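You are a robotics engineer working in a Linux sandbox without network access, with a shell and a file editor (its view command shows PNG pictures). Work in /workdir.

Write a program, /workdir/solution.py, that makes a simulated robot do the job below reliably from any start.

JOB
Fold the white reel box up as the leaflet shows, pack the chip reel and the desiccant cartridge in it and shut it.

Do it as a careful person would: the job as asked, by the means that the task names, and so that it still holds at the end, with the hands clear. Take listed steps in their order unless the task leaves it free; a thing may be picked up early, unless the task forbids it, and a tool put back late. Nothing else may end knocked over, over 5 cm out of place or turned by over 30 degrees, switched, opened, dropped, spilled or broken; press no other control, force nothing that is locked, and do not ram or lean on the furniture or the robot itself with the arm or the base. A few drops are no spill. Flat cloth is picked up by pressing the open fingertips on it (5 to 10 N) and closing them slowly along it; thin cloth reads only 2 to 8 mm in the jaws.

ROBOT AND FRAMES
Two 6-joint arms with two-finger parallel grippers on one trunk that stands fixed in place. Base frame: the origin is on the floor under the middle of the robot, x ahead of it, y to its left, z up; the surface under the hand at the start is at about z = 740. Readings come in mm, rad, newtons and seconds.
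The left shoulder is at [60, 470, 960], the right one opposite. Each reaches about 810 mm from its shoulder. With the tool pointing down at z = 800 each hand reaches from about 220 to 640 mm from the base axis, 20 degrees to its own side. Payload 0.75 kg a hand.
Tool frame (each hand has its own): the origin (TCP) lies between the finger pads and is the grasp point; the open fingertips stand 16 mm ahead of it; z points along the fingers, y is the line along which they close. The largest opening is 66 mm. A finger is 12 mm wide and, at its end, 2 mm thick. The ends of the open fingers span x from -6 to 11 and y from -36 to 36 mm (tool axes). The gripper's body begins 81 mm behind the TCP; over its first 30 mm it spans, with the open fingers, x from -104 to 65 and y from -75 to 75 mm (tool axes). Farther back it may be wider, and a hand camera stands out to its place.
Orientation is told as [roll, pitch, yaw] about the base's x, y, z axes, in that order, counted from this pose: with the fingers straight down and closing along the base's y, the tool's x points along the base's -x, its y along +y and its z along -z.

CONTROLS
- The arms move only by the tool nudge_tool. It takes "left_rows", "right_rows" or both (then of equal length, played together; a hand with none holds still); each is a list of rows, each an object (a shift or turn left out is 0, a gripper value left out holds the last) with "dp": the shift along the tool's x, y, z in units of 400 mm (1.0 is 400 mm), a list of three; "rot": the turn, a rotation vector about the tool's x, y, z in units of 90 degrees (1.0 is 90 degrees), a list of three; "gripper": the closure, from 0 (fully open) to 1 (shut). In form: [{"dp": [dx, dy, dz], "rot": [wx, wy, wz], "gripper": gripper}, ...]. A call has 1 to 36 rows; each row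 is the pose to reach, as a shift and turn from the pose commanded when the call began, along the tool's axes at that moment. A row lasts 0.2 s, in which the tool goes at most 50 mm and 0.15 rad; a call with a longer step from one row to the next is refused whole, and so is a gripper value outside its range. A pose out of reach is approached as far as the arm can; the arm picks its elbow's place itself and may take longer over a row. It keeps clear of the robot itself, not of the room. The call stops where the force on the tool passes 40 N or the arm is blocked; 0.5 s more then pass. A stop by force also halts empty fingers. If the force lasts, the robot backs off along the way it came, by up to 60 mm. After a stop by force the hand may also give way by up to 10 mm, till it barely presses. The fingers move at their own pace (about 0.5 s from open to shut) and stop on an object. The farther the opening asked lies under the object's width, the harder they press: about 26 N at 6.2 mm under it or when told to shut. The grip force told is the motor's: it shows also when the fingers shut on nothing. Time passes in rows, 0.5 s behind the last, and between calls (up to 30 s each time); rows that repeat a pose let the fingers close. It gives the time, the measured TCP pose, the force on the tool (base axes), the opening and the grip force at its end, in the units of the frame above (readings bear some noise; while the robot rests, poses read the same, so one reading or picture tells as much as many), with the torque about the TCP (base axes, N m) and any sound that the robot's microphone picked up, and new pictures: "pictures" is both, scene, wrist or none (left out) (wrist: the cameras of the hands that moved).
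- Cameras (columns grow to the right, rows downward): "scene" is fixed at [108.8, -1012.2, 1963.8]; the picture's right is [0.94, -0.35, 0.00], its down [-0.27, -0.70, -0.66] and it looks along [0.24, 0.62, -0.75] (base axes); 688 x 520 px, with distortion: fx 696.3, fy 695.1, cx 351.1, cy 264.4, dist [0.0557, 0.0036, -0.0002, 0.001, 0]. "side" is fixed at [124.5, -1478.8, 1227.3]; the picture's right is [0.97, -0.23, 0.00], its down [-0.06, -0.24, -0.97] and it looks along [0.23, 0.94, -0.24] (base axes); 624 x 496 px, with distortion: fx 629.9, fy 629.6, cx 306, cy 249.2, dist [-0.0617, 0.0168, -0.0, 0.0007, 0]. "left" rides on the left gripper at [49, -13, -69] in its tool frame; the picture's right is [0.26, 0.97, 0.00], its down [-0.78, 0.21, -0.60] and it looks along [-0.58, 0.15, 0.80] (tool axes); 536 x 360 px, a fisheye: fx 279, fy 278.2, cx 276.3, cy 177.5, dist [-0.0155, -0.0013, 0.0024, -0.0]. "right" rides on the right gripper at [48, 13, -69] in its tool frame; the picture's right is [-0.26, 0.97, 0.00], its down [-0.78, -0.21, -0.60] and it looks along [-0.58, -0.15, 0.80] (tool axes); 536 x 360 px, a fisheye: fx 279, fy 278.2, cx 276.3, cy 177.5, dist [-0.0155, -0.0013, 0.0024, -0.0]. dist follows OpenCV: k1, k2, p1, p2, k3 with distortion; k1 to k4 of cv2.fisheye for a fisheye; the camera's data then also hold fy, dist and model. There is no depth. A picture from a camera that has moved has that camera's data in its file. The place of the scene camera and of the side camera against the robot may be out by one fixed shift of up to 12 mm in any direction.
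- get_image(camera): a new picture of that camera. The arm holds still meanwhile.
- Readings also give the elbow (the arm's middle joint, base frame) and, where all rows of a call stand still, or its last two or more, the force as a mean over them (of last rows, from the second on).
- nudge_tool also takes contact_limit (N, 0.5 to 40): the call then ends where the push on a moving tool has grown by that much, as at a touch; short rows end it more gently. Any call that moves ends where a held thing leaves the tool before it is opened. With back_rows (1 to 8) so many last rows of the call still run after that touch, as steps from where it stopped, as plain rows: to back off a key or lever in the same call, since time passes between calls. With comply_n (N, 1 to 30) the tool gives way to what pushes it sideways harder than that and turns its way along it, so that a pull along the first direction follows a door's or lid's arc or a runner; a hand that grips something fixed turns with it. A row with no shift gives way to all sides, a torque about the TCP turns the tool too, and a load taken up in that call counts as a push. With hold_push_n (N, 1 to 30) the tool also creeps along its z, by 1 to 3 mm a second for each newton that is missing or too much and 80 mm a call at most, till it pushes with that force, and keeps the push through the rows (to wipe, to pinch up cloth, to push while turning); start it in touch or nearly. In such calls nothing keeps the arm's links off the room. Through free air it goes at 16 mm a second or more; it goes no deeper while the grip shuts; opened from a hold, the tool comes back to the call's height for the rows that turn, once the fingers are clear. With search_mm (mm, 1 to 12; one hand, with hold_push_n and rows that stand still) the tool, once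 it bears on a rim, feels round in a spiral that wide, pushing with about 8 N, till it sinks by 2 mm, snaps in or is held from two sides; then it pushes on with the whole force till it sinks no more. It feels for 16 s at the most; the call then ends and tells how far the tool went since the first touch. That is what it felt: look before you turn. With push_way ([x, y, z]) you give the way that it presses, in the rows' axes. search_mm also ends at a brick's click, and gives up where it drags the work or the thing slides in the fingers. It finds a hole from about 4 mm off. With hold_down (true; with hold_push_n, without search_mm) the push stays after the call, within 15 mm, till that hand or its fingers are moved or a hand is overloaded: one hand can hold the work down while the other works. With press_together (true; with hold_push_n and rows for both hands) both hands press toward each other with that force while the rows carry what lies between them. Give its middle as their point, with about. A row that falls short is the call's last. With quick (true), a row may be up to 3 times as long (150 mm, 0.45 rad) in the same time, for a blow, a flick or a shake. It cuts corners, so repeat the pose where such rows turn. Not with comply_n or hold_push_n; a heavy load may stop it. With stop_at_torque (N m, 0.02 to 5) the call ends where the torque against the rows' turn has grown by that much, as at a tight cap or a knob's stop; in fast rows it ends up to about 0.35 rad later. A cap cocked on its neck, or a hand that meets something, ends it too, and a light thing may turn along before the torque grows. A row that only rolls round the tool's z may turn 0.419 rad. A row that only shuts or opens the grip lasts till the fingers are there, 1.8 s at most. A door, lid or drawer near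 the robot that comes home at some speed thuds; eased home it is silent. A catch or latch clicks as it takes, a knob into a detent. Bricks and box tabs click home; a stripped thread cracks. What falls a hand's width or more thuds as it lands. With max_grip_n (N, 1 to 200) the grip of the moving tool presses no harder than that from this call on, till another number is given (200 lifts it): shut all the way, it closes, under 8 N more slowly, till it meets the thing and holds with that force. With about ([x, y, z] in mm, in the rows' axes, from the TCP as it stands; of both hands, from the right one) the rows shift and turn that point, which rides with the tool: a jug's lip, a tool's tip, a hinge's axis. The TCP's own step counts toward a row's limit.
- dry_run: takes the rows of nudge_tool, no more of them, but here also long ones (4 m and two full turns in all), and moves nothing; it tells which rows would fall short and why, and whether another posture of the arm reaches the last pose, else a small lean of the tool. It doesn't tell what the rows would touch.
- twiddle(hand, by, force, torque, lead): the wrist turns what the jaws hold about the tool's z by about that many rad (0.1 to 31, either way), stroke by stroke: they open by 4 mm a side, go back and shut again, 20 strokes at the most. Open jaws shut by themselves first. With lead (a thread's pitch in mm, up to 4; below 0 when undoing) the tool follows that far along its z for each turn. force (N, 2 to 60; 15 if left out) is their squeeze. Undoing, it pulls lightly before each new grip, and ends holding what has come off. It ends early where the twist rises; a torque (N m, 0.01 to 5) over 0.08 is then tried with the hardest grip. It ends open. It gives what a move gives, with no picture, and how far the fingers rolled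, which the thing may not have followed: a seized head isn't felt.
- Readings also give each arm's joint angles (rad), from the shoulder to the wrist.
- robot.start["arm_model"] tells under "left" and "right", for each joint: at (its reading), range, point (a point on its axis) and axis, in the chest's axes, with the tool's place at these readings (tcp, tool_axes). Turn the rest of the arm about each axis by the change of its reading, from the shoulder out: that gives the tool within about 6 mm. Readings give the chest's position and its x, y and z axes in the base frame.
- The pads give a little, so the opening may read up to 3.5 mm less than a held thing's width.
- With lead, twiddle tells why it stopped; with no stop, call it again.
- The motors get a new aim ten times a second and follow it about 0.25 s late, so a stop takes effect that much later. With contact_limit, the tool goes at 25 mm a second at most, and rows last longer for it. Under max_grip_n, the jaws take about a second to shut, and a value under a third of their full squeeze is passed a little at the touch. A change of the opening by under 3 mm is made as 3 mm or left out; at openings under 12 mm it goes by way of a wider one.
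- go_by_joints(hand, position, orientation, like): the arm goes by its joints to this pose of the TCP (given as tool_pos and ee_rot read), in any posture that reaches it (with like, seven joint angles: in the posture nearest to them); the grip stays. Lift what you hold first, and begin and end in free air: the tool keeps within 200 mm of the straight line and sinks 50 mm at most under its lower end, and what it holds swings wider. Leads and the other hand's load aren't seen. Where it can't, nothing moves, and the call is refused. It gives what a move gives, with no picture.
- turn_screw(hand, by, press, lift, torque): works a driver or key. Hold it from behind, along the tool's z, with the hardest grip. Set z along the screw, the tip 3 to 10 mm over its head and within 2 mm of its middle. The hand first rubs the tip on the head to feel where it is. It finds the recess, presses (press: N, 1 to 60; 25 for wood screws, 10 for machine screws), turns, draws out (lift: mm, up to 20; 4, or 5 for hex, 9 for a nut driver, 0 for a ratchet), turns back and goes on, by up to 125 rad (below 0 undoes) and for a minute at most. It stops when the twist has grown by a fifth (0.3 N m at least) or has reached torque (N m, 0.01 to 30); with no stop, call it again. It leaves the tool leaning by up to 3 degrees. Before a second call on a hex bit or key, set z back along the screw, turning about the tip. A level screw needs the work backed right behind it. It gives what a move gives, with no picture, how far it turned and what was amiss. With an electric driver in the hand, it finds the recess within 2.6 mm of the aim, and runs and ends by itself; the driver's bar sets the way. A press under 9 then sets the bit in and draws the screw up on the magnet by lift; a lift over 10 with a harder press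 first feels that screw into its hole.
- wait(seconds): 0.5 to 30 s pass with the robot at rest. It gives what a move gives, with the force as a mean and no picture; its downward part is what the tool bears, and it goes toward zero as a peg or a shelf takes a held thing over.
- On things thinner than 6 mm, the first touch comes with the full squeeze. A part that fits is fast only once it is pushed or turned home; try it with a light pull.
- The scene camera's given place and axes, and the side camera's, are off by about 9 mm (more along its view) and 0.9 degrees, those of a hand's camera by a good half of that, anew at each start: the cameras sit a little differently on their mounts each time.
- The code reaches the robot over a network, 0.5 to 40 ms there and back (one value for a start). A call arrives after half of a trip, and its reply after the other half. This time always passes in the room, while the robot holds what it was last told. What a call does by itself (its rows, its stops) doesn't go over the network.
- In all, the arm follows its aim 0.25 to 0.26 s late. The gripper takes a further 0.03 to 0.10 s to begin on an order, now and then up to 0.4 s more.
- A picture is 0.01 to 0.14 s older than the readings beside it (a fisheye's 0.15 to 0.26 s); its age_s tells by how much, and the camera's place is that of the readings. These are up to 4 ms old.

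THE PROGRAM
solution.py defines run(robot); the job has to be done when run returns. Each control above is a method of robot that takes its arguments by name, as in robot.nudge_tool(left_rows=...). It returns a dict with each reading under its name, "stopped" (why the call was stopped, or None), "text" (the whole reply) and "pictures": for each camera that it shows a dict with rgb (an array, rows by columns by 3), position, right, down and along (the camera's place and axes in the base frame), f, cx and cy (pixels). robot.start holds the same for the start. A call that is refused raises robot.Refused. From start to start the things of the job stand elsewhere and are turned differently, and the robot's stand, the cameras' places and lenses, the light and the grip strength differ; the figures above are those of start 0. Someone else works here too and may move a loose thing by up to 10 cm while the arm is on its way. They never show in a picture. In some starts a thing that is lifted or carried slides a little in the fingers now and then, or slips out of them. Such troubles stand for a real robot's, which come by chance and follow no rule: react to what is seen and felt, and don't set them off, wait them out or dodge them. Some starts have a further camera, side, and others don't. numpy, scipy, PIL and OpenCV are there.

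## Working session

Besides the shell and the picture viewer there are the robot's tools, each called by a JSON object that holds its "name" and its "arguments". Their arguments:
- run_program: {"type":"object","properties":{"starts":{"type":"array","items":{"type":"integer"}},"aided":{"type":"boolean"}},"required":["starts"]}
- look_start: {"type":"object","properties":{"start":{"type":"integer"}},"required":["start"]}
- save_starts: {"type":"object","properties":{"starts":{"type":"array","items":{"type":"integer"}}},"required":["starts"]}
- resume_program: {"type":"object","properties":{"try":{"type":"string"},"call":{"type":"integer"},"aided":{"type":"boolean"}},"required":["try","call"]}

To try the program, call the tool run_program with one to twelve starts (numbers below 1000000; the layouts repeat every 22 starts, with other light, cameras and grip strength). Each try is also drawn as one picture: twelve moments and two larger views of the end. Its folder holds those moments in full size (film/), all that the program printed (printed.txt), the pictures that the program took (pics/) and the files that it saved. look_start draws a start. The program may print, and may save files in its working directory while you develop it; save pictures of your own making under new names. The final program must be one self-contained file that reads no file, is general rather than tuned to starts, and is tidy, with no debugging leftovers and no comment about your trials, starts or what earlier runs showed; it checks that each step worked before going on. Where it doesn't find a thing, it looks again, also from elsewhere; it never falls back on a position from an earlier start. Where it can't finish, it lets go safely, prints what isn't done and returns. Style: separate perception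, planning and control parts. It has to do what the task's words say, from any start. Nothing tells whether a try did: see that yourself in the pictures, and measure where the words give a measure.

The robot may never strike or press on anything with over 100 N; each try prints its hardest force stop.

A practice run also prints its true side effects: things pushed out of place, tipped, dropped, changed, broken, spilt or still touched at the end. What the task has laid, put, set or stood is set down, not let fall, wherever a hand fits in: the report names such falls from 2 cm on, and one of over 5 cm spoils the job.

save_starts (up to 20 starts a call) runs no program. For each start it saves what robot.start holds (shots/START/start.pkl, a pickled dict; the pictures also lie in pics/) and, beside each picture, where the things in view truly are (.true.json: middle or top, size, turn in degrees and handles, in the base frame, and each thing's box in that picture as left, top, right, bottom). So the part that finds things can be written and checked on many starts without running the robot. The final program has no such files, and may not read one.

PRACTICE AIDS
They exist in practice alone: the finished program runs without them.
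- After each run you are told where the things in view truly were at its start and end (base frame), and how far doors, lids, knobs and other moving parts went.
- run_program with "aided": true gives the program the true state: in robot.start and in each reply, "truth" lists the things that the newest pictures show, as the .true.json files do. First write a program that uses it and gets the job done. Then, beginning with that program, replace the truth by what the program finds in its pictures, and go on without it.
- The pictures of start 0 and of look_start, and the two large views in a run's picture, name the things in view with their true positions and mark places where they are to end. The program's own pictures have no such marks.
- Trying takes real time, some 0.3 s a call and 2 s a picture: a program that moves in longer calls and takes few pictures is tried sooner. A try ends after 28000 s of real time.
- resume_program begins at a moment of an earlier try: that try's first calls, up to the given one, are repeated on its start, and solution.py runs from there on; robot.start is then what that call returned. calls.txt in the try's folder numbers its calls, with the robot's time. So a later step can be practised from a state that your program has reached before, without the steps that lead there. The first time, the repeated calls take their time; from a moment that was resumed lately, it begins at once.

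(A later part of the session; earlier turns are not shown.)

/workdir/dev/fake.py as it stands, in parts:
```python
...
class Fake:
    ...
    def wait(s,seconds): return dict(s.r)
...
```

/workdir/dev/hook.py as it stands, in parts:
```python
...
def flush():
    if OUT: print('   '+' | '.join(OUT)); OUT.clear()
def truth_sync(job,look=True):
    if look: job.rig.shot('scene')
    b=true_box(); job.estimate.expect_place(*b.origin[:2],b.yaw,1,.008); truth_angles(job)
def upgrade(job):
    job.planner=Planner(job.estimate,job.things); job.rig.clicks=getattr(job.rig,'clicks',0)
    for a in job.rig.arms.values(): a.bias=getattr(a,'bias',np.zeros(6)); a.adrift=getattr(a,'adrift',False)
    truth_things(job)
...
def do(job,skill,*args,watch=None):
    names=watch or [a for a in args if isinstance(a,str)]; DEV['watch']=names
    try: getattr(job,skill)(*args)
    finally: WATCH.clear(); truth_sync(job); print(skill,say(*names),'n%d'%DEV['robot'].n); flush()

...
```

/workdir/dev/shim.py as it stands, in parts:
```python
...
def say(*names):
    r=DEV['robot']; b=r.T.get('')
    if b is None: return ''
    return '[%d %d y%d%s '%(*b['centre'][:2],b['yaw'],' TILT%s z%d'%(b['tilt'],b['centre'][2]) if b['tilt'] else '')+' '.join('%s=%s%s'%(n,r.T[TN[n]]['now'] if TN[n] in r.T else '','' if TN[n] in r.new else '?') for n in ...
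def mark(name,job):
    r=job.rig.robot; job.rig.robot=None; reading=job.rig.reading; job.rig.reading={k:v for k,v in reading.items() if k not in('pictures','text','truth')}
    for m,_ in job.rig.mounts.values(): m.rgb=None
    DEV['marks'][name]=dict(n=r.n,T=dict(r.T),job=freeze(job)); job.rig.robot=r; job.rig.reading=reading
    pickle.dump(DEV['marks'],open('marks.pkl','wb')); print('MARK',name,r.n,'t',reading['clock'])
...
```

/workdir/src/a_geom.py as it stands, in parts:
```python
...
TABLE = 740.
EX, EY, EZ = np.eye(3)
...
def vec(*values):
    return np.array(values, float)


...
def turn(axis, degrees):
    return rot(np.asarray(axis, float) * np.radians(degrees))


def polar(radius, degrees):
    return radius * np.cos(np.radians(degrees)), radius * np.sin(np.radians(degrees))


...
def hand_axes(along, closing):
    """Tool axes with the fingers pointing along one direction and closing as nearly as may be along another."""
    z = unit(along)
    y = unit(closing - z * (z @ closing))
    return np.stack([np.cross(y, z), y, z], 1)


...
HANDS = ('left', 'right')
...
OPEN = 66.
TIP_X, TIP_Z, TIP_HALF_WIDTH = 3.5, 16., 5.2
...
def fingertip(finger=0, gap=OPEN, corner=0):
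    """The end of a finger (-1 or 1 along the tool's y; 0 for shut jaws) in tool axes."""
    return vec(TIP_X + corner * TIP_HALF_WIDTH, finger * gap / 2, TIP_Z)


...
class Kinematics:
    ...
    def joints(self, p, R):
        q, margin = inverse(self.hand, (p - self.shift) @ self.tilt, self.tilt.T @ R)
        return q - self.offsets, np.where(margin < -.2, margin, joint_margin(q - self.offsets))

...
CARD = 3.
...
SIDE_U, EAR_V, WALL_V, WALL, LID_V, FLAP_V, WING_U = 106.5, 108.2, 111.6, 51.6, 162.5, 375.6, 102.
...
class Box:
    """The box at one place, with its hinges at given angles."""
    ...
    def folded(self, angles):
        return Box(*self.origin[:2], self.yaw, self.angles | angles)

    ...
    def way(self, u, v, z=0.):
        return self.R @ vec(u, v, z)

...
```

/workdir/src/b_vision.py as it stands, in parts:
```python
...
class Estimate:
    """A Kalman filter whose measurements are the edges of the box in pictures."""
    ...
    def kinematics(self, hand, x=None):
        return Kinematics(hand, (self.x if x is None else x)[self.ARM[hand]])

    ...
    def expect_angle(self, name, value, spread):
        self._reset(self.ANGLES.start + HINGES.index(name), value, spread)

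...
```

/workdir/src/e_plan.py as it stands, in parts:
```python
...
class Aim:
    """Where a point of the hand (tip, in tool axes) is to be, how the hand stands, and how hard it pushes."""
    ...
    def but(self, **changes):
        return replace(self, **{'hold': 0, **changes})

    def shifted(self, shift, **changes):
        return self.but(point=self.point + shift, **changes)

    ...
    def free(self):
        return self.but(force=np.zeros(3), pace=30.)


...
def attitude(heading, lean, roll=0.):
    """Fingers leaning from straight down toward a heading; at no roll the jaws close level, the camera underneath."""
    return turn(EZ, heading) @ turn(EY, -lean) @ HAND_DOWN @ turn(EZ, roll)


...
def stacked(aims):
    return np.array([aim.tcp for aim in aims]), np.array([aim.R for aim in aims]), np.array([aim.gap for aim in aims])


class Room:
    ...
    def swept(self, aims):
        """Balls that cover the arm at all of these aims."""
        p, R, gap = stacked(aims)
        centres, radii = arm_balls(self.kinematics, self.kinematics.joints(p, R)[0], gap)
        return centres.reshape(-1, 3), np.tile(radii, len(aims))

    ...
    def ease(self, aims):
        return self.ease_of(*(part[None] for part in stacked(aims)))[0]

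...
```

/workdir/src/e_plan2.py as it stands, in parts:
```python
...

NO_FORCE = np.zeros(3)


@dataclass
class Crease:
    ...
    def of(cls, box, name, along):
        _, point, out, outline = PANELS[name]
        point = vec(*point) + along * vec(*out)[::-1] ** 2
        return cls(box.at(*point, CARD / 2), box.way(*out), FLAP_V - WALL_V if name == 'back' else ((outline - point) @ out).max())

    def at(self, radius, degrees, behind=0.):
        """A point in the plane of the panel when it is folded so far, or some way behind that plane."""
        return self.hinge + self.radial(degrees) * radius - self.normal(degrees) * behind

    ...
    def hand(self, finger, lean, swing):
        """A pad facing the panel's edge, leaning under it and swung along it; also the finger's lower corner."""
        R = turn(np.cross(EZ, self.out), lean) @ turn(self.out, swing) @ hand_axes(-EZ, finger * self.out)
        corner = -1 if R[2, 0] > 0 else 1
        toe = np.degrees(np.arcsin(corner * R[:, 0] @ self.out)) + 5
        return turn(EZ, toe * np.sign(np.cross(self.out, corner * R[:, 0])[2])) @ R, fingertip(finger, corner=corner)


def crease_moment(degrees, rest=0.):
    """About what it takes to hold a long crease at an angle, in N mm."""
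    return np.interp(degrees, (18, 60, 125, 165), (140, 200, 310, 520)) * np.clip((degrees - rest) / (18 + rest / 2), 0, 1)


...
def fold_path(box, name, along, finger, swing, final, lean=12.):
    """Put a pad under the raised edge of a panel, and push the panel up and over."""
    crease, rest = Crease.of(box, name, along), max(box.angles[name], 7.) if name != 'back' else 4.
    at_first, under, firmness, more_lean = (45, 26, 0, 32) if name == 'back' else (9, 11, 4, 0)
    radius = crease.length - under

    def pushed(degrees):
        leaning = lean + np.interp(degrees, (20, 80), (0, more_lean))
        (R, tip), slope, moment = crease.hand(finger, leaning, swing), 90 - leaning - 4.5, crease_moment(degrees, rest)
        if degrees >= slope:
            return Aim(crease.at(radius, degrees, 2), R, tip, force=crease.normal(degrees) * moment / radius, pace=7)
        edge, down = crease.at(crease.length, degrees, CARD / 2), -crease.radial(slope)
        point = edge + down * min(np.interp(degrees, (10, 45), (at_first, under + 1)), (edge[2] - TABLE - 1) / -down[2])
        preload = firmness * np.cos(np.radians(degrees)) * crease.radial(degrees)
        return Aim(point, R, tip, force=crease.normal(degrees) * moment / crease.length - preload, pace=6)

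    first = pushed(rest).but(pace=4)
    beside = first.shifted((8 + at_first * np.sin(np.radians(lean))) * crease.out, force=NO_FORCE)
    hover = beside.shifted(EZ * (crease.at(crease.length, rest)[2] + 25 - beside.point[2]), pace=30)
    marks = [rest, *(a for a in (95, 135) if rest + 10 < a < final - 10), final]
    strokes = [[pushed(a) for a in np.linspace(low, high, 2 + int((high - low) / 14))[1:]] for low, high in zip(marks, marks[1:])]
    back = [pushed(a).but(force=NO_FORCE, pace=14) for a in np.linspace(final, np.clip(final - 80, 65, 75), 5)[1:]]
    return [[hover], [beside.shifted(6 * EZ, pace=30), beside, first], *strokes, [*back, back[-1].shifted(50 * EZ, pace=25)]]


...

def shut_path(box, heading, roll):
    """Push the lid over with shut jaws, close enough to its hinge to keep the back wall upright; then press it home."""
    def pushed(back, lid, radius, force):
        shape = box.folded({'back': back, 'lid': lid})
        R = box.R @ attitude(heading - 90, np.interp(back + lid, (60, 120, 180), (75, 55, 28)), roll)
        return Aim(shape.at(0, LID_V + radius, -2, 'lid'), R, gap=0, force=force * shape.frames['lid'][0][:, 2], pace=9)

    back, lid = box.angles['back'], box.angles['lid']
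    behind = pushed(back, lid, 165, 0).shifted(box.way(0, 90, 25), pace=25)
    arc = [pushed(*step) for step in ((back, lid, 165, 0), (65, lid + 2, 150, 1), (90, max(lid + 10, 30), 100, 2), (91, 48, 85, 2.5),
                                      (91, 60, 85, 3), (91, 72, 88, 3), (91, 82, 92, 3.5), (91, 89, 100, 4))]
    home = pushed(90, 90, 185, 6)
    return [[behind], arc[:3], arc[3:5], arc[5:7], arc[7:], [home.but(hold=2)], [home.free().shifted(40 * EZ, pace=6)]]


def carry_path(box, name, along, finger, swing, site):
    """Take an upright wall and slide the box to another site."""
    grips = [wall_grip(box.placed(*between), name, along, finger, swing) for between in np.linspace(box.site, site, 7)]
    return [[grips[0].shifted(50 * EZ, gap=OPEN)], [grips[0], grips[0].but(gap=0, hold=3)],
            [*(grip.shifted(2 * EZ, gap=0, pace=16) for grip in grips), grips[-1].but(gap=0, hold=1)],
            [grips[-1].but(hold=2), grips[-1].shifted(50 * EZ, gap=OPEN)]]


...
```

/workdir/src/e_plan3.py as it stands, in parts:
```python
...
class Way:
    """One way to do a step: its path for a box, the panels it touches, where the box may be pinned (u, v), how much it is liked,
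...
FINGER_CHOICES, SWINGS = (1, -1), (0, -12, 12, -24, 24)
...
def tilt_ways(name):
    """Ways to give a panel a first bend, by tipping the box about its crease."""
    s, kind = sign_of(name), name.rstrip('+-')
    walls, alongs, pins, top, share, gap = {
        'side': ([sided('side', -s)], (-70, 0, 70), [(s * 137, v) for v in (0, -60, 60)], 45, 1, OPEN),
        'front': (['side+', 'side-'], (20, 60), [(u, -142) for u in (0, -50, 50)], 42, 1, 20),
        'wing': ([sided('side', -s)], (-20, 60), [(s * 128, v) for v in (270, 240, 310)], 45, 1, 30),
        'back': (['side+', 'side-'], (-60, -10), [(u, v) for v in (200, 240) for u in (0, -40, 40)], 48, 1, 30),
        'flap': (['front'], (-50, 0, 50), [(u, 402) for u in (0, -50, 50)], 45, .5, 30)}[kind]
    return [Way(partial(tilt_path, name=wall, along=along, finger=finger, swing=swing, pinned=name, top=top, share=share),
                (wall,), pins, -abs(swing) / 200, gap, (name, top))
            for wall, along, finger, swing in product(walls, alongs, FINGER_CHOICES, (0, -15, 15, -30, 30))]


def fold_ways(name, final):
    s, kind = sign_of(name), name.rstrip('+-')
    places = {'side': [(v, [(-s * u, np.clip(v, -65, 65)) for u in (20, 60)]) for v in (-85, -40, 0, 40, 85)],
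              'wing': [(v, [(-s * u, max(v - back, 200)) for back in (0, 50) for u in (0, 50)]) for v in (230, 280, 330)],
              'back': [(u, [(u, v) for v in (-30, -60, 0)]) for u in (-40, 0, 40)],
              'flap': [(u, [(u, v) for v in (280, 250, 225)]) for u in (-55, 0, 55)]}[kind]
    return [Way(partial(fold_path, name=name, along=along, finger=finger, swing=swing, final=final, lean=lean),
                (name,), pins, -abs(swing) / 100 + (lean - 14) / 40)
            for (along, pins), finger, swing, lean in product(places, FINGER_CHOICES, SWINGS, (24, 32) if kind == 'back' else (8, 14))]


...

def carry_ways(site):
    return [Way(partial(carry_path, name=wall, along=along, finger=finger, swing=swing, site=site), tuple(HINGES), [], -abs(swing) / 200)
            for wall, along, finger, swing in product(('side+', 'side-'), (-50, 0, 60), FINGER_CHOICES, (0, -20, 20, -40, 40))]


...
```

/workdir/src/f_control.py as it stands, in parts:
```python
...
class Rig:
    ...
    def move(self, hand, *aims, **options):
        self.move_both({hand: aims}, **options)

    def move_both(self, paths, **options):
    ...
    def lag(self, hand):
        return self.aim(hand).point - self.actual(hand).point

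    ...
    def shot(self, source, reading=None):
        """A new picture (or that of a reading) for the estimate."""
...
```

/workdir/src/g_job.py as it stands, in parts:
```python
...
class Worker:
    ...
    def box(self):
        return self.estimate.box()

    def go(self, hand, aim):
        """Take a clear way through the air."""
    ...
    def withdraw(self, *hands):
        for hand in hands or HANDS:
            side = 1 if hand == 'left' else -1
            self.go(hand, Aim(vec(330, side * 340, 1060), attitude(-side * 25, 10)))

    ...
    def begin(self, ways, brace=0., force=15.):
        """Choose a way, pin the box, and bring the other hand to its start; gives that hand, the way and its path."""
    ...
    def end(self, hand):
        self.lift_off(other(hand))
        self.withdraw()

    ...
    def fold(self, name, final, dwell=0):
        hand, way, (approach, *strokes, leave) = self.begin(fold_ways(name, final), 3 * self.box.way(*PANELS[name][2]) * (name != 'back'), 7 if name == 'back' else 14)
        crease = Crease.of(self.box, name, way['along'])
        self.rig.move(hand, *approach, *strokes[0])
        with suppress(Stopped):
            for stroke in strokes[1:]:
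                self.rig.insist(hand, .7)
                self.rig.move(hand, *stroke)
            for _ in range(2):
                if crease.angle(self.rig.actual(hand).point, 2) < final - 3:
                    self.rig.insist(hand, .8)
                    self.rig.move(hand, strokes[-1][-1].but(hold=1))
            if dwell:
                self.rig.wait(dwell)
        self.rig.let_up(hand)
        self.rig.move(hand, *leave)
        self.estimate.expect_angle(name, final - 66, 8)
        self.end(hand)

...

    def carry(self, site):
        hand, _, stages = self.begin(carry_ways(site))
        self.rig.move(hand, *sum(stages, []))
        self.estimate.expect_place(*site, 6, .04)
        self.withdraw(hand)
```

```bash
cd /workdir && python3 - <<'E'
s=open('src/e_plan2.py').read()
a=s.index('def shut_path'); b=s.index('def carry_path')
s=s[:a]+'''def shut_path(box, finger, swing):
    """Push the lid over close to its hinge, till it is ajar and the other finger stands behind the back wall."""
    def pushed(back, lid, radius, force, gap=OPEN):
        shape = box.folded({'back': back, 'lid': lid})
        closing = box.way(0, *polar(1, np.interp(back + lid, (50, 110, 120, 162), (105, 116, 124, 154))))
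        R = turn(closing, swing) @ hand_axes(np.cross(box.way(1, 0), closing), finger * closing)
        return Aim(shape.at(0, LID_V + radius, -1, 'lid'), R, fingertip(finger, gap), gap, force * shape.frames['lid'][0][:, 2], 9)

    back, lid = box.angles['back'], box.angles['lid']
    behind = pushed(back, lid, 165, 0).shifted(box.way(0, 70, 20), pace=25)
    arc = [pushed(*step) for step in ((back, lid, 165, 0), (65, lid + 2, 130, 1), (88, lid + 6, 80, 2), (90, 34, 56, 3),
                                      (90, 48, 56, 3.2), (90, 60, 56, 3.3), (90, AJAR, 57, 3.4))]
    ajar = arc[-1]
    return [[behind], arc[:4], arc[4:], [ajar.but(force=ajar.force + box.way(0, -5))],
            [pushed(90, 81, 57, 8).but(force=box.way(0, -6, -7), pace=2)], [ajar.free().shifted(box.way(0, 15, 50))]]


def flap_path(box, heading):
    """Keep the box from sliding while the lid comes over; then push the flap in behind the front wall and press the lid home."""
    def stance(lean):
        return box.R @ attitude(90 + heading, lean)

    def pushed(lid, flap, force, pace):
        point = box.folded({'back': 90, 'lid': lid, 'flap': flap}).at(0, FLAP_V + 27, 0, 'flap')
        return Aim(point, stance(24), fingertip(corner=-1), 0, box.way(0, force), pace)

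    stop = Aim(box.at(0, -WALL_V - 3, 36), stance(42), fingertip(corner=-1), 0, pace=4)
    pushed_in, lowered = pushed(AJAR, 107, 6.5, 6), pushed(81, 103, 6.5, 5)
    before = pushed_in.free().shifted(box.way(0, -60, -3))
    home = Aim(box.at(0, -75, WALL + 2), stance(24), fingertip(corner=1), 0, -6 * EZ, 5, 2)
    return [[stop.shifted(box.way(0, -25, 25), pace=30)], [stop.shifted(box.way(0, -8), pace=20), stop.but(hold=1)],
            [stop.shifted(box.way(0, -40), pace=20), before], [pushed_in.shifted(box.way(0, -25, -3), force=box.way(0, 2)), pushed_in.but(hold=1)],
            [lowered.but(hold=1)], [lowered.shifted(box.way(0, -30), force=NO_FORCE), before.shifted(35 * EZ), home.free().shifted(65 * EZ)],
            [home.shifted(35 * EZ, force=-2 * EZ, pace=15), home], [home.free().shifted(50 * EZ, pace=10)]]


'''+s[b:]
s=s.replace("NO_FORCE = np.zeros(3)\n","NO_FORCE = np.zeros(3)\nAJAR = 72.\n")
open('src/e_plan2.py','w').write(s)
E
cat > dev/shut.py <<'E'
def shut(job):
    b=job.box; rig=job.rig; W=['back','lid','wing+','wing-','flap']
    def rep(t): rig.shot('scene'); print(t,say(*W),*('%s%s'%(h[0],(-rig.lag(h)@b.R).round(0)) for h in HANDS))
    room=job.planner.room('right')
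    Q=max((flap_path(b,h) for h in (0,-15,15)),key=lambda p:room.ease(sum(p,[]))); print('ease',room.ease(sum(Q,[])))
    room=job.planner.room('left',None,room.swept(sum(Q,[]))); P=max((shut_path(b,f,s) for f in (1,-1) for s in SWINGS),key=lambda p:room.ease(sum(p,[])))
    print('ease',room.ease(sum(P,[])),P[0][0].R[:,2])
    job.go('right',Q[0][0]); rig.move('right',*Q[1]); job.go('left',P[0][0])
    rig.move('left',*P[1]); rep('up'); rig.move('left',*P[2]); rep('ajar'); rig.move('right',*Q[2]); rep('before'); rig.shot('right'); mark('ajar',job)
    rig.move_both(dict(left=P[3],right=Q[3])); rep('in')
    rig.move_both(dict(left=P[4],right=Q[4])); rep('down')
    rig.move_both(dict(left=[P[2][-1].but(force=NO_FORCE)],right=Q[5])); rep('off'); rig.move('left',*P[5]); rep('off2')
    rig.move('right',*Q[6]); rep('home'); mark('home',job); rig.move('right',*Q[7]); rep('left'); job.withdraw(); rep('away')
    for _ in range(2): rig.wait(30); rep('wait')
    flush()
E
cat > dev/x1.py <<'E'
def trial(robot,job):
    upgrade(job); truth_sync(job)
    do(job,'tilt','flap',watch=['flap']); do(job,'fold','flap',118,0,watch=['flap']); mark('flap',job)
    W=['back','lid']; do(job,'tilt','back',watch=W); mark('back0',job)
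    do(job,'fold','back',118,15,watch=W); mark('raised',job); do(job,'carry',vec(400,-10,0),watch=W); mark('site',job); shut(job)
E
cat dev/grid.py dev/fake.py; dev/mk "pre hook shut x1" 059_start17 wing-
```

```text
import os; os.environ['OMP_NUM_THREADS']=os.environ['OPENBLAS_NUM_THREADS']='1'
exec(open('/workdir/dev/lib.py').read())
S={'side+':90,'side-':90}; EA={n:85 for n in HINGES if 'ear' in n}; TR={**S,**EA,'front':90,'top':85,'inner':95}; WG={**TR,'wing+':85,'wing-':85}
STEPS={'roll+':({},lambda:roll_ways('side+')),'roll-':({},lambda:roll_ways('side-')),'fold+':({'side+':9},lambda:fold_ways('side+',148)),'fold-':({'side-':9},lambda:fold_ways('side-',148)),
'tilt+':({'side-':90},lambda:tilt_ways('side+')),'tilt-':({'side+':90},lambda:tilt_ways('side-')),
'be+':(S,lambda:ear_ways('back ear+')),'be-':(S,lambda:ear_ways('back ear-')),'fe+':(S,lambda:ear_ways('front ear+')),'fe-':(S,lambda:ear_ways('front ear-')),
'tiltF':({**S,**EA},lambda:tilt_ways('front')),'curl':({**S,**EA,'front':9},lambda:front_ways(curl_path)),'tuck':({**S,**EA,'front':48,'top':38,'inner':2},lambda:front_ways(tuck_path)),
'tiltW+':(TR,lambda:tilt_ways('wing+')),'tiltW-':(TR,lambda:tilt_ways('wing-')),'foldW+':({**TR,'wing+':9},lambda:fold_ways('wing+',140)),'foldW-':({**TR,'wing-':9},lambda:fold_ways('wing-',140)),
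'tiltL':(WG,lambda:tilt_ways('flap')),'foldL':({**WG,'flap':9},lambda:fold_ways('flap',155))}
def layout(n):
    _,T=load_start(n); th={}; t=T['chip reel']; th['reel']=Block(vec(*t['centre'][:2],833),turn(EZ,t['yaw']),vec(92,35,95))
    t=T.get('box leaflet',dict(centre=[779,118,873],yaw=-95)); th['leaflet']=Block(vec(*t['centre']),turn(EZ,t['yaw']+90)@turn(EY,-54),vec(166,212,5)); return th
def ev(a):
    site,names,things=a; pl=Planner(Estimate(),things)
    return {n:pl.plan(Box(site[0],site[1],np.radians(site[2]),STEPS[n][0]),STEPS[n][1]()).ease for n in names}
if __name__=='__main__':
    from multiprocessing import Pool
    names=sys.argv[2].split(',') if sys.argv[2]!='all' else list(STEPS); sites=list(product(*eval(sys.argv[3]))); t=time.time()
    things=layout(int(sys.argv[4])) if len(sys.argv)>4 else {}
    with Pool(2) as p: R=p.map(ev,[(s,names,things) for s in sites],1)
    pickle.dump(dict(zip(sites,R)),open(f'/workdir/v/{sys.argv[1]}.pkl','wb')); print('%.0f s'%(time.time()-t),names)
    for s,r in sorted(zip(sites,R),key=lambda a:-min(a[1].values()))[:14]: print(s,' '.join('%5.2f'%max(v,-9) for v in r.values()))
# a stand-in robot without physics: checks that a trial runs and plans
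import sys,pickle,json,types,os,time,numpy as np
src=open('/workdir/solution.py').read(); m=types.ModuleType('sol'); sys.modules['sol']=m; G=m.__dict__; exec(compile(src,'solution.py','exec'),G)
from scipy.spatial.transform import Rotation
os.chdir('/tmp')
class Fake:
    Refused=RuntimeError
    def __init__(s,k):
        s.start=pickle.load(open(f'/workdir/shots/{k}/start.pkl','rb')); T={}
        for c in s.start['pictures']:
            for t in json.load(open(f'/workdir/shots/{k}/pics/000_{c}.true.json'))['things']: T[t['name']]=t
        s.start['truth']=list(T.values()); s.start['text']=''
        if 'STATE' in G:
            st=pickle.loads(G['base64'].b64decode(G['STATE'])); s.start.update(G['thaw'](st['job'],{}).rig.reading); s.start['truth']=[]
        s.r=dict(s.start); s.cmd={h:s.pose(h) for h in('left','right')}
    def pose(s,h): return np.array(s.r[h+'_tool_pos']),Rotation.from_euler('xyz',s.r[h+'_ee_rot']).as_matrix()@G['HAND_DOWN']
    def set(s,h,p,R):
        s.cmd[h]=p,R; a=G['DEV'].get('arms',{}).get(h)
        if a is not None: P=G['Posture'](h,a.q); p,R=P.p,P.R
        s.r[h+'_tool_pos']=p; s.r[h+'_ee_rot']=Rotation.from_matrix(R@G['HAND_DOWN']).as_euler('xyz')
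    def go_by_joints(s,hand,position,orientation,like=None): s.set(hand,np.array(position),Rotation.from_euler('xyz',orientation).as_matrix()@G['HAND_DOWN']); return dict(s.r)
    def nudge_tool(s,**k):
        for h in('left','right'):
            if h+'_rows' in k:
                r=k[h+'_rows'][-1]; p,R=s.cmd[h]; s.set(h,p+R@r['dp']*400,R@Rotation.from_rotvec(np.array(r['rot'])*np.pi/2).as_matrix()); n=len(k[h+'_rows'])
                for r in k[h+'_rows']:
                    if 'gripper' in r: s.r[h+'_gripper_width']=66*(1-r['gripper'])
        s.r['clock']=round(s.r['clock']+.2*n+.5,1); return dict(s.r)
    def get_image(s,camera): return dict(s.r)
    def wait(s,seconds): return dict(s.r)
i0=G['Rig']._play
def play(s,c,o): G['DEV']['arms']=s.arms; i0(s,c,o)
G['Rig']._play=play; G['Rig'].move=G['_move0']
G['Estimate'].update=lambda s,*a,**k:G['Fit'](np.zeros(99,int),np.ones(99,bool))
G['Rig'].shot=lambda s,*a,**k:None
G['truth_sync']=lambda *a,**k:None; G['say']=lambda *a:' '.join(a); G['DEV']['fake']=True
t=time.time(); G['run'](Fake(int(sys.argv[1]))); print('cpu %.0f s'%(time.time()-t))
call 267
```

```bash
cd /workdir && python3 dev/fake.py 17 2>&1 | cut -c1-200 | tail -22
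```

```text
tilt flap n277
   0.36 right nfront a0 f1 s0
fold flap n287
   0.65 left nflap a0 f1 s0 l14
MARK flap 287 t 708.1
tilt back lid n297
   0.06 right nside- a-60 f-1 s0
MARK back0 297 t 735.7
fold back lid n298
   0.68 left nback a0 f1 s0 l32
way:883 < go:1500 < begin:1522 < fold:1589 < do:1762 < trial:1789 sol.Unreachable: no clear way for the left hand
cpu 3 s
```

```bash
cd /workdir && python3 - <<'E'
s=open('src/e_plan2.py').read()
s=s.replace("FLAP_V - WALL_V if name == 'back' else ((outline - point) @ out).max())","((outline - point) @ out).max())")
s=s.replace("max(box.angles[name], 7.) if name != 'back' else 4.\n    at_first, under, firmness, more_lean = (45, 26, 0, 32) if name == 'back' else (9, 11, 4, 0)\n    radius = crease.length - under",
"max(box.angles[name], 7.)\n    (R, tip), slope, radius = crease.hand(finger, lean, swing), 85.5 - lean, crease.length - 11")
s=s.replace("""        leaning = lean + np.interp(degrees, (20, 80), (0, more_lean))
        (R, tip), slope, moment = crease.hand(finger, leaning, swing), 90 - leaning - 4.5, crease_moment(degrees, rest)
""","""        moment = crease_moment(degrees, rest)
""")
s=s.replace("(at_first, under + 1)","(9, 12)").replace("preload = firmness *","preload = 4 *").replace("(8 + at_first * np.sin(np.radians(lean))) * crease.out","10 * crease.out")
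s=s.replace('''def shut_path(''','''def raise_path(box, along, heading, roll):
    """Lift the lid with shut jaws, first under its overhanging flap, till the back wall stands and the lid leans over the box."""
    def lifted(back, lid, panel, v, force):
        shape = box.folded({'back': back, 'lid': lid})
        R = box.R @ attitude(heading - 90, np.interp(back + lid, (0, 50, 124), (54, 64, 50)), roll)
        return Aim(shape.at(along, v, -1, panel), R, gap=0, force=force * shape.frames[panel][0][:, 2], pace=10)

    back, lid = box.angles['back'], box.angles['lid']
    first = lifted(back, lid, 'flap', FLAP_V + 20, 0).but(pace=8)
    beside = first.shifted(box.way(0, 38, 8), pace=20)
    arc = [lifted(back + more, lid + more / 5, 'flap', FLAP_V + 20, 1.5) for more in (4, 10, 18)]
    arc += [lifted(*step, 'lid', LID_V + radius, 1) for *step, radius in ((32, 7, 205), (48, 9, 188), (68, 11, 180), (88, 13, 175), (90, 36, 175))]
    down = [lifted(*step, 'lid', LID_V + 175, 0).but(pace=20) for step in ((80, 25), (55, 16), (30, 12))]
    return [[beside.shifted(40 * EZ)], [beside, first, *arc], [*down, down[-1].shifted(box.way(0, 75, 20), pace=25)]]


def shut_path(''')
open('src/e_plan2.py','w').write(s)
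s=open('src/e_plan3.py').read()
s=s.replace("""        'back': (['side+', 'side-'], (-60, -10), [(u, v) for v in (200, 240) for u in (0, -40, 40)], 48, 1, 30),\n""","")
s=s.replace("""              'back': [(u, [(u, v) for v in (-30, -60, 0)]) for u in (-40, 0, 40)],\n""","")
s=s.replace("(24, 32) if kind == 'back' else (8, 14)","(8, 14)")
s=s.replace('''def carry_ways''','''def raise_ways():
    return [Way(partial(raise_path, along=along, heading=heading, roll=roll), ('back',), [(along, v) for v in (-30, -60, 0)], -abs(heading) / 150)
            for along, heading, roll in product((-40, 0, 40), (0, -15, 15, -30, 30), (0, 90, 180, 270))]


def carry_ways''')
open('src/e_plan3.py','w').write(s)
s=open('src/g_job.py').read()
s=s.replace(" * (name != 'back'), 7 if name == 'back' else 14)",", 14)")
s=s.replace('''    def carry(self''','''    def raise_lid(self):
        hand, _, (lift, leave) = self.begin(raise_ways(), force=8)
        self.rig.move(hand, *lift)
        self.rig.wait(10)
        self.rig.move(hand, *leave)
        self.estimate.expect_angle('back', 35, 10)
        self.estimate.expect_angle('lid', 14, 8)
        self.end(hand)

    def carry(self''')
open('src/g_job.py','w').write(s)
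E
cat > dev/x1.py <<'E'
def trial(robot,job):
    upgrade(job); truth_sync(job)
    do(job,'tilt','flap',watch=['flap']); do(job,'fold','flap',118,0,watch=['flap']); mark('flap',job)
    W=['back','lid','flap']
    do(job,'raise_lid',watch=W); mark('raised',job); do(job,'carry',vec(400,-10,0),watch=W); mark('site',job); shut(job)
E
dev/mk "pre hook shut x1" 059_start17 wing-; python3 dev/fake.py 17 2>&1 | cut -c1-200 | tail -22
```

```text
call 267
   0.27 left a-40 h0 r270 | w?/?/?
MARK raised 298 t 740.9
carry back lid flap n301
   0.75 right nside- a60 f-1 s0 s[400. -10.   0.]
MARK site 301 t 755.2
ease 1.0
ease 1.0 [-0.2 -0.9 -0.3]
up back lid wing+ wing- flap l[-0. -0. -0.] r[ 0.  0. -0.]
ajar back lid wing+ wing- flap l[-0. -0. -0.] r[ 0.  0. -0.]
before back lid wing+ wing- flap l[-0. -0. -0.] r[-0. -0. -0.]
MARK ajar 307 t 775.6
in back lid wing+ wing- flap l[-0. -0. -0.] r[ 0.  0. -0.]
down back lid wing+ wing- flap l[-0. -0. -0.] r[-0. -0.  0.]
off back lid wing+ wing- flap l[-0. -0. -0.] r[0. 0. 0.]
off2 back lid wing+ wing- flap l[-0. -0. -0.] r[0. 0. 0.]
home back lid wing+ wing- flap l[-0. -0. -0.] r[0. 0. 0.]
MARK home 312 t 787.1
left back lid wing+ wing- flap l[-0. -0. -0.] r[ 0. -0. -0.]
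away back lid wing+ wing- flap l[-0.  0.  0.] r[ 0. -0. -0.]
wait back lid wing+ wing- flap l[-0.  0.  0.] r[ 0. -0. -0.]
wait back lid wing+ wing- flap l[-0.  0.  0.] r[ 0. -0. -0.]
cpu 1 s
```

{"name": "resume_program", "arguments": {"try": "059_start17", "call": 267, "aided": true}}

```text
start 17: the program ran to its end; ended at 781 s after 46 calls; force stops 1, the hardest at 49 N; side effects: ship box flap is still touched; picture: runs/068_start17/film.png
truly, at the start (base frame, mm): white reel box middle [413.0, 61.0, 741.0], turned -21.0 degrees; chip reel middle [626.0, -257.0, 835.0], turned 32.0 degrees; white reel box inside top [414.0, 63.0, 743.0], turned -21.0 degrees; desiccant cartridge middle [373.0, 518.0, 748.0], turned 145.0 degrees; white reel box left back ear middle [339.0, 236.0, 741.0], turned to 0.0 degrees (shut 90.0, open 0.0); white reel box back wall middle [462.0, 189.0, 741.0], turned to -0.0 degrees (shut 90.0, open 0.0); white reel box left side middle [290.0, 108.0, 741.0], turned to 0.0 degrees (shut 90.0, open 0.0); white reel box left lid wing middle [396.0, 360.0, 741.0], turned to 0.0 degrees (shut 90.0, open 0.0); white reel box lid middle [509.0, 312.0, 741.0], turned to 0.0 degrees (shut 90.0, open 0.0); white reel box right back ear middle [585.0, 142.0, 741.0], turned to 0.0 degrees (shut 90.0, open 0.0); white reel box right side middle [537.0, 14.0, 741.0], turned to 0.0 degrees (shut 90.0, open 0.0); white reel box left front ear middle [241.0, -20.0, 741.0], turned to -0.0 degrees (shut 90.0, open 0.0); white reel box right lid wing middle [625.0, 272.0, 741.0], turned to 0.0 degrees (shut 90.0, open 0.0); white reel box front wall middle [364.0, -67.0, 741.0], turned to -0.0 degrees (shut 90.0,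 open 0.0); white reel box lid flap middle [555.0, 432.0, 741.0], turned to 0.0 degrees (shut 90.0, open 0.0); white reel box wall top middle [354.0, -94.0, 741.0], turned to -0.0 degrees (shut 90.0, open 0.0)
truly, at the end (base frame, mm): white reel box middle [402.0, -11.0, 742.0], turned -1.0 degrees; chip reel middle [626.0, -257.0, 835.0], turned 32.0 degrees; white reel box inside top [402.0, -10.0, 743.0], turned -1.0 degrees; desiccant cartridge middle [373.0, 518.0, 748.0], turned 145.0 degrees; white reel box wall top middle [400.0, -120.0, 793.0], turned to 82.0 degrees (shut 90.0, open 0.0); white reel box front wall middle [400.0, -123.0, 767.0], turned to 89.5 degrees (shut 90.0, open 0.0); white reel box inner wall middle [400.0, -116.0, 768.0], turned to 97.1 degrees (shut 90.0, open 0.0); white reel box lid flap middle [410.0, 385.0, 744.0], turned to 7.9 degrees (shut 90.0, open 0.0); white reel box left front ear middle [323.0, -118.0, 767.0], turned to 89.6 degrees (shut 90.0, open 0.0); white reel box lid middle [407.0, 258.0, 741.0], turned to 0.0 degrees (shut 90.0, open 0.0); white reel box right lid wing middle [508.0, 259.0, 762.0], turned to 94.8 degrees (shut 90.0, open 0.0); white reel box right side middle [508.0, -13.0, 767.0], turned to 91.5 degrees (shut 90.0, open 0.0); white reel box left lid wing middle [304.0, 263.0, 762.0], turned to 85.8 degrees (shut 90.0, open 0.0); white reel box left side middle [296.0, -10.0, 767.0], turned to 90.3 degrees (shut 90.0, open 0.0); white reel box right back ear middle [482.0, 98.0, 766.0], turned to 84.6 degrees (shut 90.0, open 0.0); white reel box left back ear middle [326.0, 102.0, 767.0], turned to 82.2 degrees (shut 90.0, open 0.0)
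truly, parts that move: white reel box left back ear turns from 90 (shut) to 0 (open) degrees: 0 at the start, 0 to 82.5 on the way, 82.2 at the end; white reel box back wall turns from 90 (shut) to 0 (open) degrees: -0 at the start, -6.8 to 0.2 on the way, -0.2 at the end; white reel box left side turns from 90 (shut) to 0 (open) degrees: 0 at the start, 0 to 90.8 on the way, 90.3 at the end; white reel box left lid wing turns from 90 (shut) to 0 (open) degrees: 0 at the start, 0 to 144.7 on the way, 85.8 at the end; white reel box lid turns from 90 (shut) to 0 (open) degrees: 0 at the start, -3 to 1.8 on the way, 0 at the end; white reel box right back ear turns from 90 (shut) to 0 (open) degrees: 0 at the start, 0 to 84.9 on the way, 84.6 at the end; white reel box right side turns from 90 (shut) to 0 (open) degrees: 0 at the start, 0 to 91.5 on the way, 91.5 at the end; white reel box left front ear turns from 90 (shut) to 0 (open) degrees: -0 at the start, -0 to 89.6 on the way, 89.6 at the end
tilt [377 -147 y-7 flap=8.2] n280
   0.36 right nfront a0 f1 s0 | (1,-0,-0)-0 g8 | (3,-4,2)38 t28 g9 | (1,1,1)0
fold [376 -148 y-7 flap=62.1] n292
   0.75 left nflap a0 f1 s12 l14 | (1,-10,3)107 | (-1,-5,-0)123 | (0,0,2)62
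MARK flap 292 t 710.4
raise_lid [377 -148 y-7 back=-0.0? lid=0.0 flap=62.1] n305
   0.38 left a0 h0 r270 | (-4,-2,-2)0/-0/? | w0/-0/? | (-0,0,-1)0/-0/62
MARK raised 305 t 756.2
carry [402 -12 y-1 back=-0.2 lid=0.2 flap=61.9] n310
   0.75 right nside- a60 f-1 s0 s[400. -10.   0.] | (0,-0,-0)-0/0/?
MARK site 310 t 771.7
ease 1.0
ease -0.3393886382393457 [ 0.2 -0.9 -0.3]
travel:1430 < go:1517 < shut:1803 < trial:1815 <run_path>.Stopped: stopped in row 15 (left hand): the force on the tool passed its limit at 49 N (the readings are from after the stop); the commanded pose is now the measured one
```

```bash
cd /workdir && python3 - <<'E'
s=open('src/e_plan2.py').read()
a=s.index('def raise_path'); b=s.index('def shut_path')
s=s[:a]+'''def raise_path(box, along, finger, swing):
    """Lift the lid by its flap, which leaves a gap under it; from there push it up till the back wall stands."""
    flap = box.angles['flap']

    def held(back, gap=0, pull=2, **more):
        shape = box.folded({'back': back, 'lid': back / 12, 'flap': flap - back / 4})
        _, outward, normal = shape.frames['flap'][0].T
        R = turn(normal, swing) @ hand_axes(-outward, finger * normal)
        return Aim(shape.at(along, FLAP_V + 30, CARD / 2, 'flap'), R, vec(TIP_X, 0, 2), gap, pull * shape.frames['back'][0][:, 1], 20, **more)

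    def lifted(back, lid, radius, force=1., pace=14):
        shape = box.folded({'back': back, 'lid': lid})
        closing = box.way(0, *polar(1, np.interp(back + lid, (10, 50, 124), (122, 114, 128))))
        R = turn(closing, swing) @ hand_axes(np.cross(box.way(1, 0), closing), finger * closing)
        return Aim(shape.at(along, LID_V + radius, -1, 'lid'), R, gap=0, force=force * shape.frames['lid'][0][:, 2], pace=pace)

    astride, under = held(0, 30, 0), lifted(5, 0, 185, 0)
    let_go = held(14, 40, 0, hold=2)
    clear = let_go.shifted(-45 * let_go.R[:, 2])
    arc = [lifted(*step) for step in ((14, 3, 185), (30, 6, 185), (48, 9, 182), (68, 11, 178), (88, 13, 175), (90, 36, 175))]
    down = [lifted(*step, 175, 0, 20) for step in ((80, 25), (55, 16), (30, 12))]
    return [[astride.shifted(-45 * astride.R[:, 2])], [astride, held(0, 0, 0, hold=3), *map(held, (8, 22, 36, 50)), held(62, hold=8)],
            [held(46), held(30), held(14, 0, 0), let_go, clear],
            [under.shifted(box.way(0, 90, 60), pace=25), under.shifted(box.way(0, 65), pace=25), under, *arc],
            [*down, down[-1].shifted(box.way(0, 75, 20), pace=25)]]


'''+s[b:]
open('src/e_plan2.py','w').write(s)
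s=open('src/e_plan3.py').read()
a=s.index('def raise_ways'); b=s.index('def carry_ways')
s=s[:a]+'''def raise_ways():
    return [Way(partial(raise_path, along=along, finger=finger, swing=swing), ('back',), [(along, v) for v in (-30, -60, 0)], -abs(swing) / 150)
            for along, finger, swing in product((-40, 0, 40), FINGER_CHOICES, SWINGS)]


'''+s[b:]
open('src/e_plan3.py','w').write(s)
s=open('src/g_job.py').read()
s=s.replace("""        hand, _, (lift, leave) = self.begin(raise_ways(), force=8)
        self.rig.move(hand, *lift)
""","""        hand, _, (*stages, leave) = self.begin(raise_ways(), force=9)
        for stage in stages:
            self.rig.move(hand, *stage)
""")
open('src/g_job.py','w').write(s)
E
cat > dev/x1.py <<'E'
def trial(robot,job):
    upgrade(job); truth_sync(job)
    W=['back','lid','flap']
    do(job,'raise_lid',watch=W); mark('raised',job); do(job,'carry',vec(400,-10,0),watch=W); mark('site',job); shut(job)
E
dev/mk "pre hook shut x1" 068_start17 flap; python3 dev/fake.py 17 2>&1 | cut -c1-200 | head -8
```

```text
call 292
raise_lid back lid flap n296
   0.12 left a-40 f-1 s0
move_both:1406 < move:1398 < raise_lid:1667 < do:1800 < trial:1826 sol.Unreachable: the left hand cannot reach
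cpu 1 s
```

```bash
cd /workdir && cat dev/lib.py && cat > /tmp/a.py <<'E'
exec(open('/workdir/dev/lib.py').read())
np.set_printoptions(suppress=True,precision=2,linewidth=200)
b=Box(376,-148,np.radians(-7),{'side+':90,'side-':90,'flap':62,'wing+':90,'wing-':90})
K=Estimate().kinematics('left')
for f in (1,-1):
    P=raise_path(b,0,f,0); A=sum(P,[]); q,m=K.joints(*stacked(A)[:2])
    print(f); print(np.c_[q,m])
E
python3 /tmp/a.py | head -30
```

```text
import pickle,json,time,sys,glob,os
for f in sorted(glob.glob('/workdir/src/[a-y]_*.py')): exec(compile(open(f).read(),f,'exec'))
np.set_printoptions(precision=1,suppress=True,linewidth=200)
def load_start(s):
    d=pickle.load(open(f'/workdir/shots/{s}/start.pkl','rb')); T={}
    for c in d['pictures']:
        for t in json.load(open(f'/workdir/shots/{s}/pics/000_{c}.true.json'))['things']: T[t['name']]=t
    return d,T
def overlay(est,shot,scale=1.5,x=None):
    cam,_=est.camera(shot,x); e=Edges(est.box(x),cam); off,found,cov=e.measure(cam,shot.tones,3); im=cv2.resize(cam.rgb[...,::-1],None,fx=scale,fy=scale)
    for p,o,f,c in zip(e.uv,off,found,cov): cv2.circle(im,tuple(int(v) for v in (p+.5)*scale),1+int(scale>1.6),(128,128,128) if c else (0,200,0) if f and abs(o)<1.5 else (0,0,255) if f else (255,0,255),-1)
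    return im
def sheet(ims,cols,name='a'):
    H=max(i.shape[0] for i in ims); W=max(i.shape[1] for i in ims); S=np.zeros((H*-(-len(ims)//cols),W*cols,3),np.uint8)
    for k,i in enumerate(ims): S[k//cols*H:k//cols*H+i.shape[0],k%cols*W:k%cols*W+i.shape[1]]=i
    cv2.imwrite(f'/workdir/v/{name}.png',S)
def load_rec(run):
    S,L=pickle.load(open(f'/workdir/runs/{run}/rec.pkl','rb')); out=[]
    for s in S:
        cam=object.__new__(Camera); cam.__dict__.update(s['cam']); cam.rgb=cv2.imdecode(s['cam']['rgb'],1)
        est=Estimate(); est.x,est.P=s['x'].copy(),s['P'].copy(); s['est']=est; s['shot']=Shot(s['source'],cam,s['q']); out.append(s)
    return out
1
[[-0.3   0.46  1.93 -0.71  0.79 -2.8   0.24]
 [-0.35  0.57  1.91 -0.79  0.7  -2.74  0.3 ]
 [-0.35  0.57  1.91 -0.79  0.7  -2.74  0.3 ]
 [-0.42  0.46  1.88 -0.53  0.76 -3.06 -0.02]
 [-0.56  0.37  1.71 -0.18  0.99  2.79  0.25]
 [-0.72  0.42  1.41  0.03  1.33  2.53  0.51]
 [-0.87  0.64  0.89  0.18  1.77  2.41  0.41]
 [-0.98  1.    0.2   0.34  2.23  2.45 -0.82]
 [-0.83  0.56  1.08  0.14  1.63  2.43  0.55]
 [-0.66  0.38  1.56 -0.05  1.18  2.63  0.41]
 [-0.48  0.41  1.82 -0.36  0.84  3.02  0.02]
 [-0.48  0.41  1.82 -0.36  0.84  3.02  0.02]
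 [-0.45  0.32  1.8  -0.33  0.96  3.    0.04]
 [-0.01  0.59  1.94 -1.14  1.18 -2.23  0.62]
 [-0.07  0.76  1.91 -1.25  1.1  -2.1   0.45]
 [-0.24  0.76  1.9  -1.39  1.03 -2.13  0.45]
 [-0.25  0.64  1.93 -1.36  1.06 -2.23  0.57]
 [-0.32  0.5   1.93 -1.39  1.1  -2.37  0.67]
 [-0.45  0.42  1.84 -1.41  1.05 -2.57  0.47]
 [-0.64  0.43  1.64 -1.28  0.91 -2.89  0.15]
 [-0.8   0.57  1.33 -1.08  0.82  3.07 -0.03]
 [-0.92  0.8   0.97 -0.85  0.83  2.77  0.27]
 [-0.81  0.59  1.31 -1.05  0.82  3.04 -0.  ]
 [-0.57  0.42  1.74 -1.35  0.96 -2.74  0.3 ]
 [-0.36  0.5   1.91 -1.42  1.09 -2.39  0.65]
 [-0.17  0.43  1.95 -1.28  1.22 -2.39  0.65]]
-1
[[-0.3   0.48  1.9  -0.7   0.8   0.33  0.6 ]
 [-0.35  0.59  1.88 -0.78  0.71  0.38  0.51]
```

```bash
cd /workdir && python3 - <<'E'
s=open('src/e_plan2.py').read()
a=s.index('def raise_path'); b=s.index('def shut_path')
s=s[:a]+'''def raise_path(box, along, finger, swing):
    """Lift the lid by its flap, which leaves a gap under it; from there push it up with a pad till the back wall stands."""
    def hand(lean):
        closing = box.way(0, *polar(1, -lean))
        return turn(closing, swing) @ hand_axes(np.cross(closing, box.way(1, 0)), finger * closing)

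    def held(back, gap=0, pull=2, hold=0):
        flap = box.angles['flap'] - back / 3
        shape = box.folded({'back': back, 'lid': back / 12, 'flap': flap})
        return Aim(shape.at(along, FLAP_V + 30, CARD / 2, 'flap'), hand(90 - flap - back), vec(TIP_X, 0, 2), gap,
                   pull * shape.frames['back'][0][:, 1], 20, hold)

    def lifted(back, lid, force=1., pace=14):
        shape, lean = box.folded({'back': back, 'lid': lid}), np.interp(back + lid, (0, 50, 124), (34, 44, 62))
        point = shape.at(along, FLAP_V, 0, 'lid') - box.way(0, *polar(26, max(back + lid, 85.5 - lean)))
        point[2] = max(point[2], TABLE + 3)
        return Aim(point, hand(lean), fingertip(finger), force=force * shape.frames['lid'][0][:, 2], pace=pace)

    astride, under = held(0, 30, 0), lifted(4, 0, 0, 8)
    arc = [lifted(*step) for step in ((8, 1), (16, 3), (30, 6), (48, 9), (68, 11), (88, 13), (90, 36))]
    down = [lifted(*step, 0, 20) for step in ((80, 25), (55, 16), (30, 12))]
    return [[astride.shifted(-45 * astride.R[:, 2])], [astride, held(0, 0, 0, 3), held(8), held(22), held(35), held(48, hold=10)],
            [held(35), held(22), held(8, 0, 0), held(8, OPEN, 0, 2)], [under.shifted(box.way(0, 30), pace=12), under, *arc],
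            [*down, down[-1].shifted(box.way(0, 70, 45), pace=25)]]


'''+s[b:]
open('src/e_plan2.py','w').write(s)
E
dev/mk "pre hook shut x1" 068_start17 flap; python3 dev/fake.py 17 2>&1 | cut -c1-200 | head -8
```

```text
call 292
raise_lid back lid flap n305
   0.98 left a40 f1 s0 | w?/?/?
MARK raised 305 t 752.0
carry back lid flap n308
   0.75 right nside- a60 f-1 s0 s[400. -10.   0.]
MARK site 308 t 766.3
ease 1.0
ease 1.0 [-0.2 -0.9 -0.3]
```

{"name": "resume_program", "arguments": {"try": "068_start17", "call": 292, "aided": true}}

```text
start 17: the program ran to its end; ended at 742 s after 11 calls; force stops 1, the hardest at 40 N; side effects: ship box is still touched; ship box lid is still touched; ship box flap is still touched; picture: runs/069_start17/film.png
truly, at the start (base frame, mm): white reel box middle [413.0, 61.0, 741.0], turned -21.0 degrees; chip reel middle [626.0, -257.0, 835.0], turned 32.0 degrees; white reel box inside top [414.0, 63.0, 743.0], turned -21.0 degrees; desiccant cartridge middle [373.0, 518.0, 748.0], turned 145.0 degrees; white reel box left back ear middle [339.0, 236.0, 741.0], turned to 0.0 degrees (shut 90.0, open 0.0); white reel box back wall middle [462.0, 189.0, 741.0], turned to -0.0 degrees (shut 90.0, open 0.0); white reel box left side middle [290.0, 108.0, 741.0], turned to 0.0 degrees (shut 90.0, open 0.0); white reel box left lid wing middle [396.0, 360.0, 741.0], turned to 0.0 degrees (shut 90.0, open 0.0); white reel box lid middle [509.0, 312.0, 741.0], turned to 0.0 degrees (shut 90.0, open 0.0); white reel box right back ear middle [585.0, 142.0, 741.0], turned to 0.0 degrees (shut 90.0, open 0.0); white reel box right side middle [537.0, 14.0, 741.0], turned to 0.0 degrees (shut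 90.0, open 0.0); white reel box left front ear middle [241.0, -20.0, 741.0], turned to -0.0 degrees (shut 90.0, open 0.0); white reel box right lid wing middle [625.0, 272.0, 741.0], turned to 0.0 degrees (shut 90.0, open 0.0); white reel box front wall middle [364.0, -67.0, 741.0], turned to -0.0 degrees (shut 90.0, open 0.0); white reel box lid flap middle [555.0, 432.0, 741.0], turned to 0.0 degrees (shut 90.0, open 0.0); white reel box wall top middle [354.0, -94.0, 741.0], turned to -0.0 degrees (shut 90.0, open 0.0)
truly, at the end (base frame, mm): white reel box middle [383.0, -150.0, 741.0], turned -10.0 degrees; chip reel middle [626.0, -257.0, 835.0], turned 32.0 degrees; white reel box inside top [383.0, -148.0, 743.0], turned -10.0 degrees; desiccant cartridge middle [373.0, 518.0, 748.0], turned 145.0 degrees; white reel box lid flap middle [384.0, -142.0, 1001.0], turned to -5.0 degrees (shut 90.0, open 0.0); white reel box right side middle [488.0, -168.0, 767.0], turned to 90.2 degrees (shut 90.0, open 0.0); white reel box inner wall middle [365.0, -253.0, 768.0], turned to 97.1 degrees (shut 90.0, open 0.0); white reel box front wall middle [363.0, -260.0, 767.0], turned to 89.5 degrees (shut 90.0, open 0.0); white reel box right front ear middle [440.0, -270.0, 767.0], turned to 89.6 degrees (shut 90.0, open 0.0); white reel box wall top middle [364.0, -257.0, 793.0], turned to 82.0 degrees (shut 90.0, open 0.0); white reel box lid middle [394.0, -86.0, 887.0], turned to 29.8 degrees (shut 90.0, open 0.0); white reel box right lid wing middle [489.0, -123.0, 881.0], turned to 94.8 degrees (shut 90.0, open 0.0); white reel box right back ear middle [478.0, -56.0, 767.0], turned to 89.5 degrees (shut 90.0, open 0.0); white reel box left front ear middle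 [287.0, -243.0, 768.0], turned to 89.6 degrees (shut 90.0, open 0.0); white reel box back wall middle [402.0, -39.0, 767.0], turned to 87.5 degrees (shut 90.0, open 0.0); white reel box left side middle [277.0, -131.0, 767.0], turned to 88.8 degrees (shut 90.0, open 0.0)
truly, parts that move: white reel box left back ear turns from 90 (shut) to 0 (open) degrees: 0 at the start, 0 to 82.5 on the way, 82.2 at the end; white reel box back wall turns from 90 (shut) to 0 (open) degrees: -0 at the start, -6.8 to 87.5 on the way, 87.5 at the end; white reel box left side turns from 90 (shut) to 0 (open) degrees: 0 at the start, 0 to 90.4 on the way, 88.8 at the end; white reel box left lid wing turns from 90 (shut) to 0 (open) degrees: 0 at the start, 0 to 85.9 on the way, 85.9 at the end; white reel box lid turns from 90 (shut) to 0 (open) degrees: 0 at the start, -3 to 29.8 on the way, 29.8 at the end; white reel box right back ear turns from 90 (shut) to 0 (open) degrees: 0 at the start, 0 to 89.5 on the way, 89.5 at the end; white reel box right side turns from 90 (shut) to 0 (open) degrees: 0 at the start, 0 to 91.5 on the way, 90.2 at the end; white reel box left front ear turns from 90 (shut) to 0 (open) degrees: -0 at the start, -0 to 89.6 on the way, 89.6 at the end
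raise_lid [383 -150 y-10 back=87.5 lid=29.8 flap=-5.0] n303
   0.98 left a40 f1 s0 | (-0,2,-1)42/12/41 | (1,1,1)11/-2/58 | (0,0,0)88/30/-5
move_both:1411 < move:1397 < raise_lid:1666 < do:1799 < trial:1825 <run_path>.Stopped: stopped in row 13 (right hand): the force on the tool passed its limit at 40 N (the readings are from after the stop); the commanded pose is now the measured one
```

```bash
cd /workdir && ls runs/069_start17/film; python3 - <<'E'
import cv2,glob,numpy as np
F=sorted(glob.glob('runs/069_start17/film/*'))
im=cv2.imread(F[-1]); print(F[-1],im.shape)
E
```

```text
00_653s.png
01_653s.png
02_690s.png
03_690s.png
04_710s.png
05_710s.png
06_710s.png
07_710s.png
08_742s.png
09_742s.png
10_742s.png
11_742s.png
runs/069_start17/film/11_742s.png (400, 640, 3)
```

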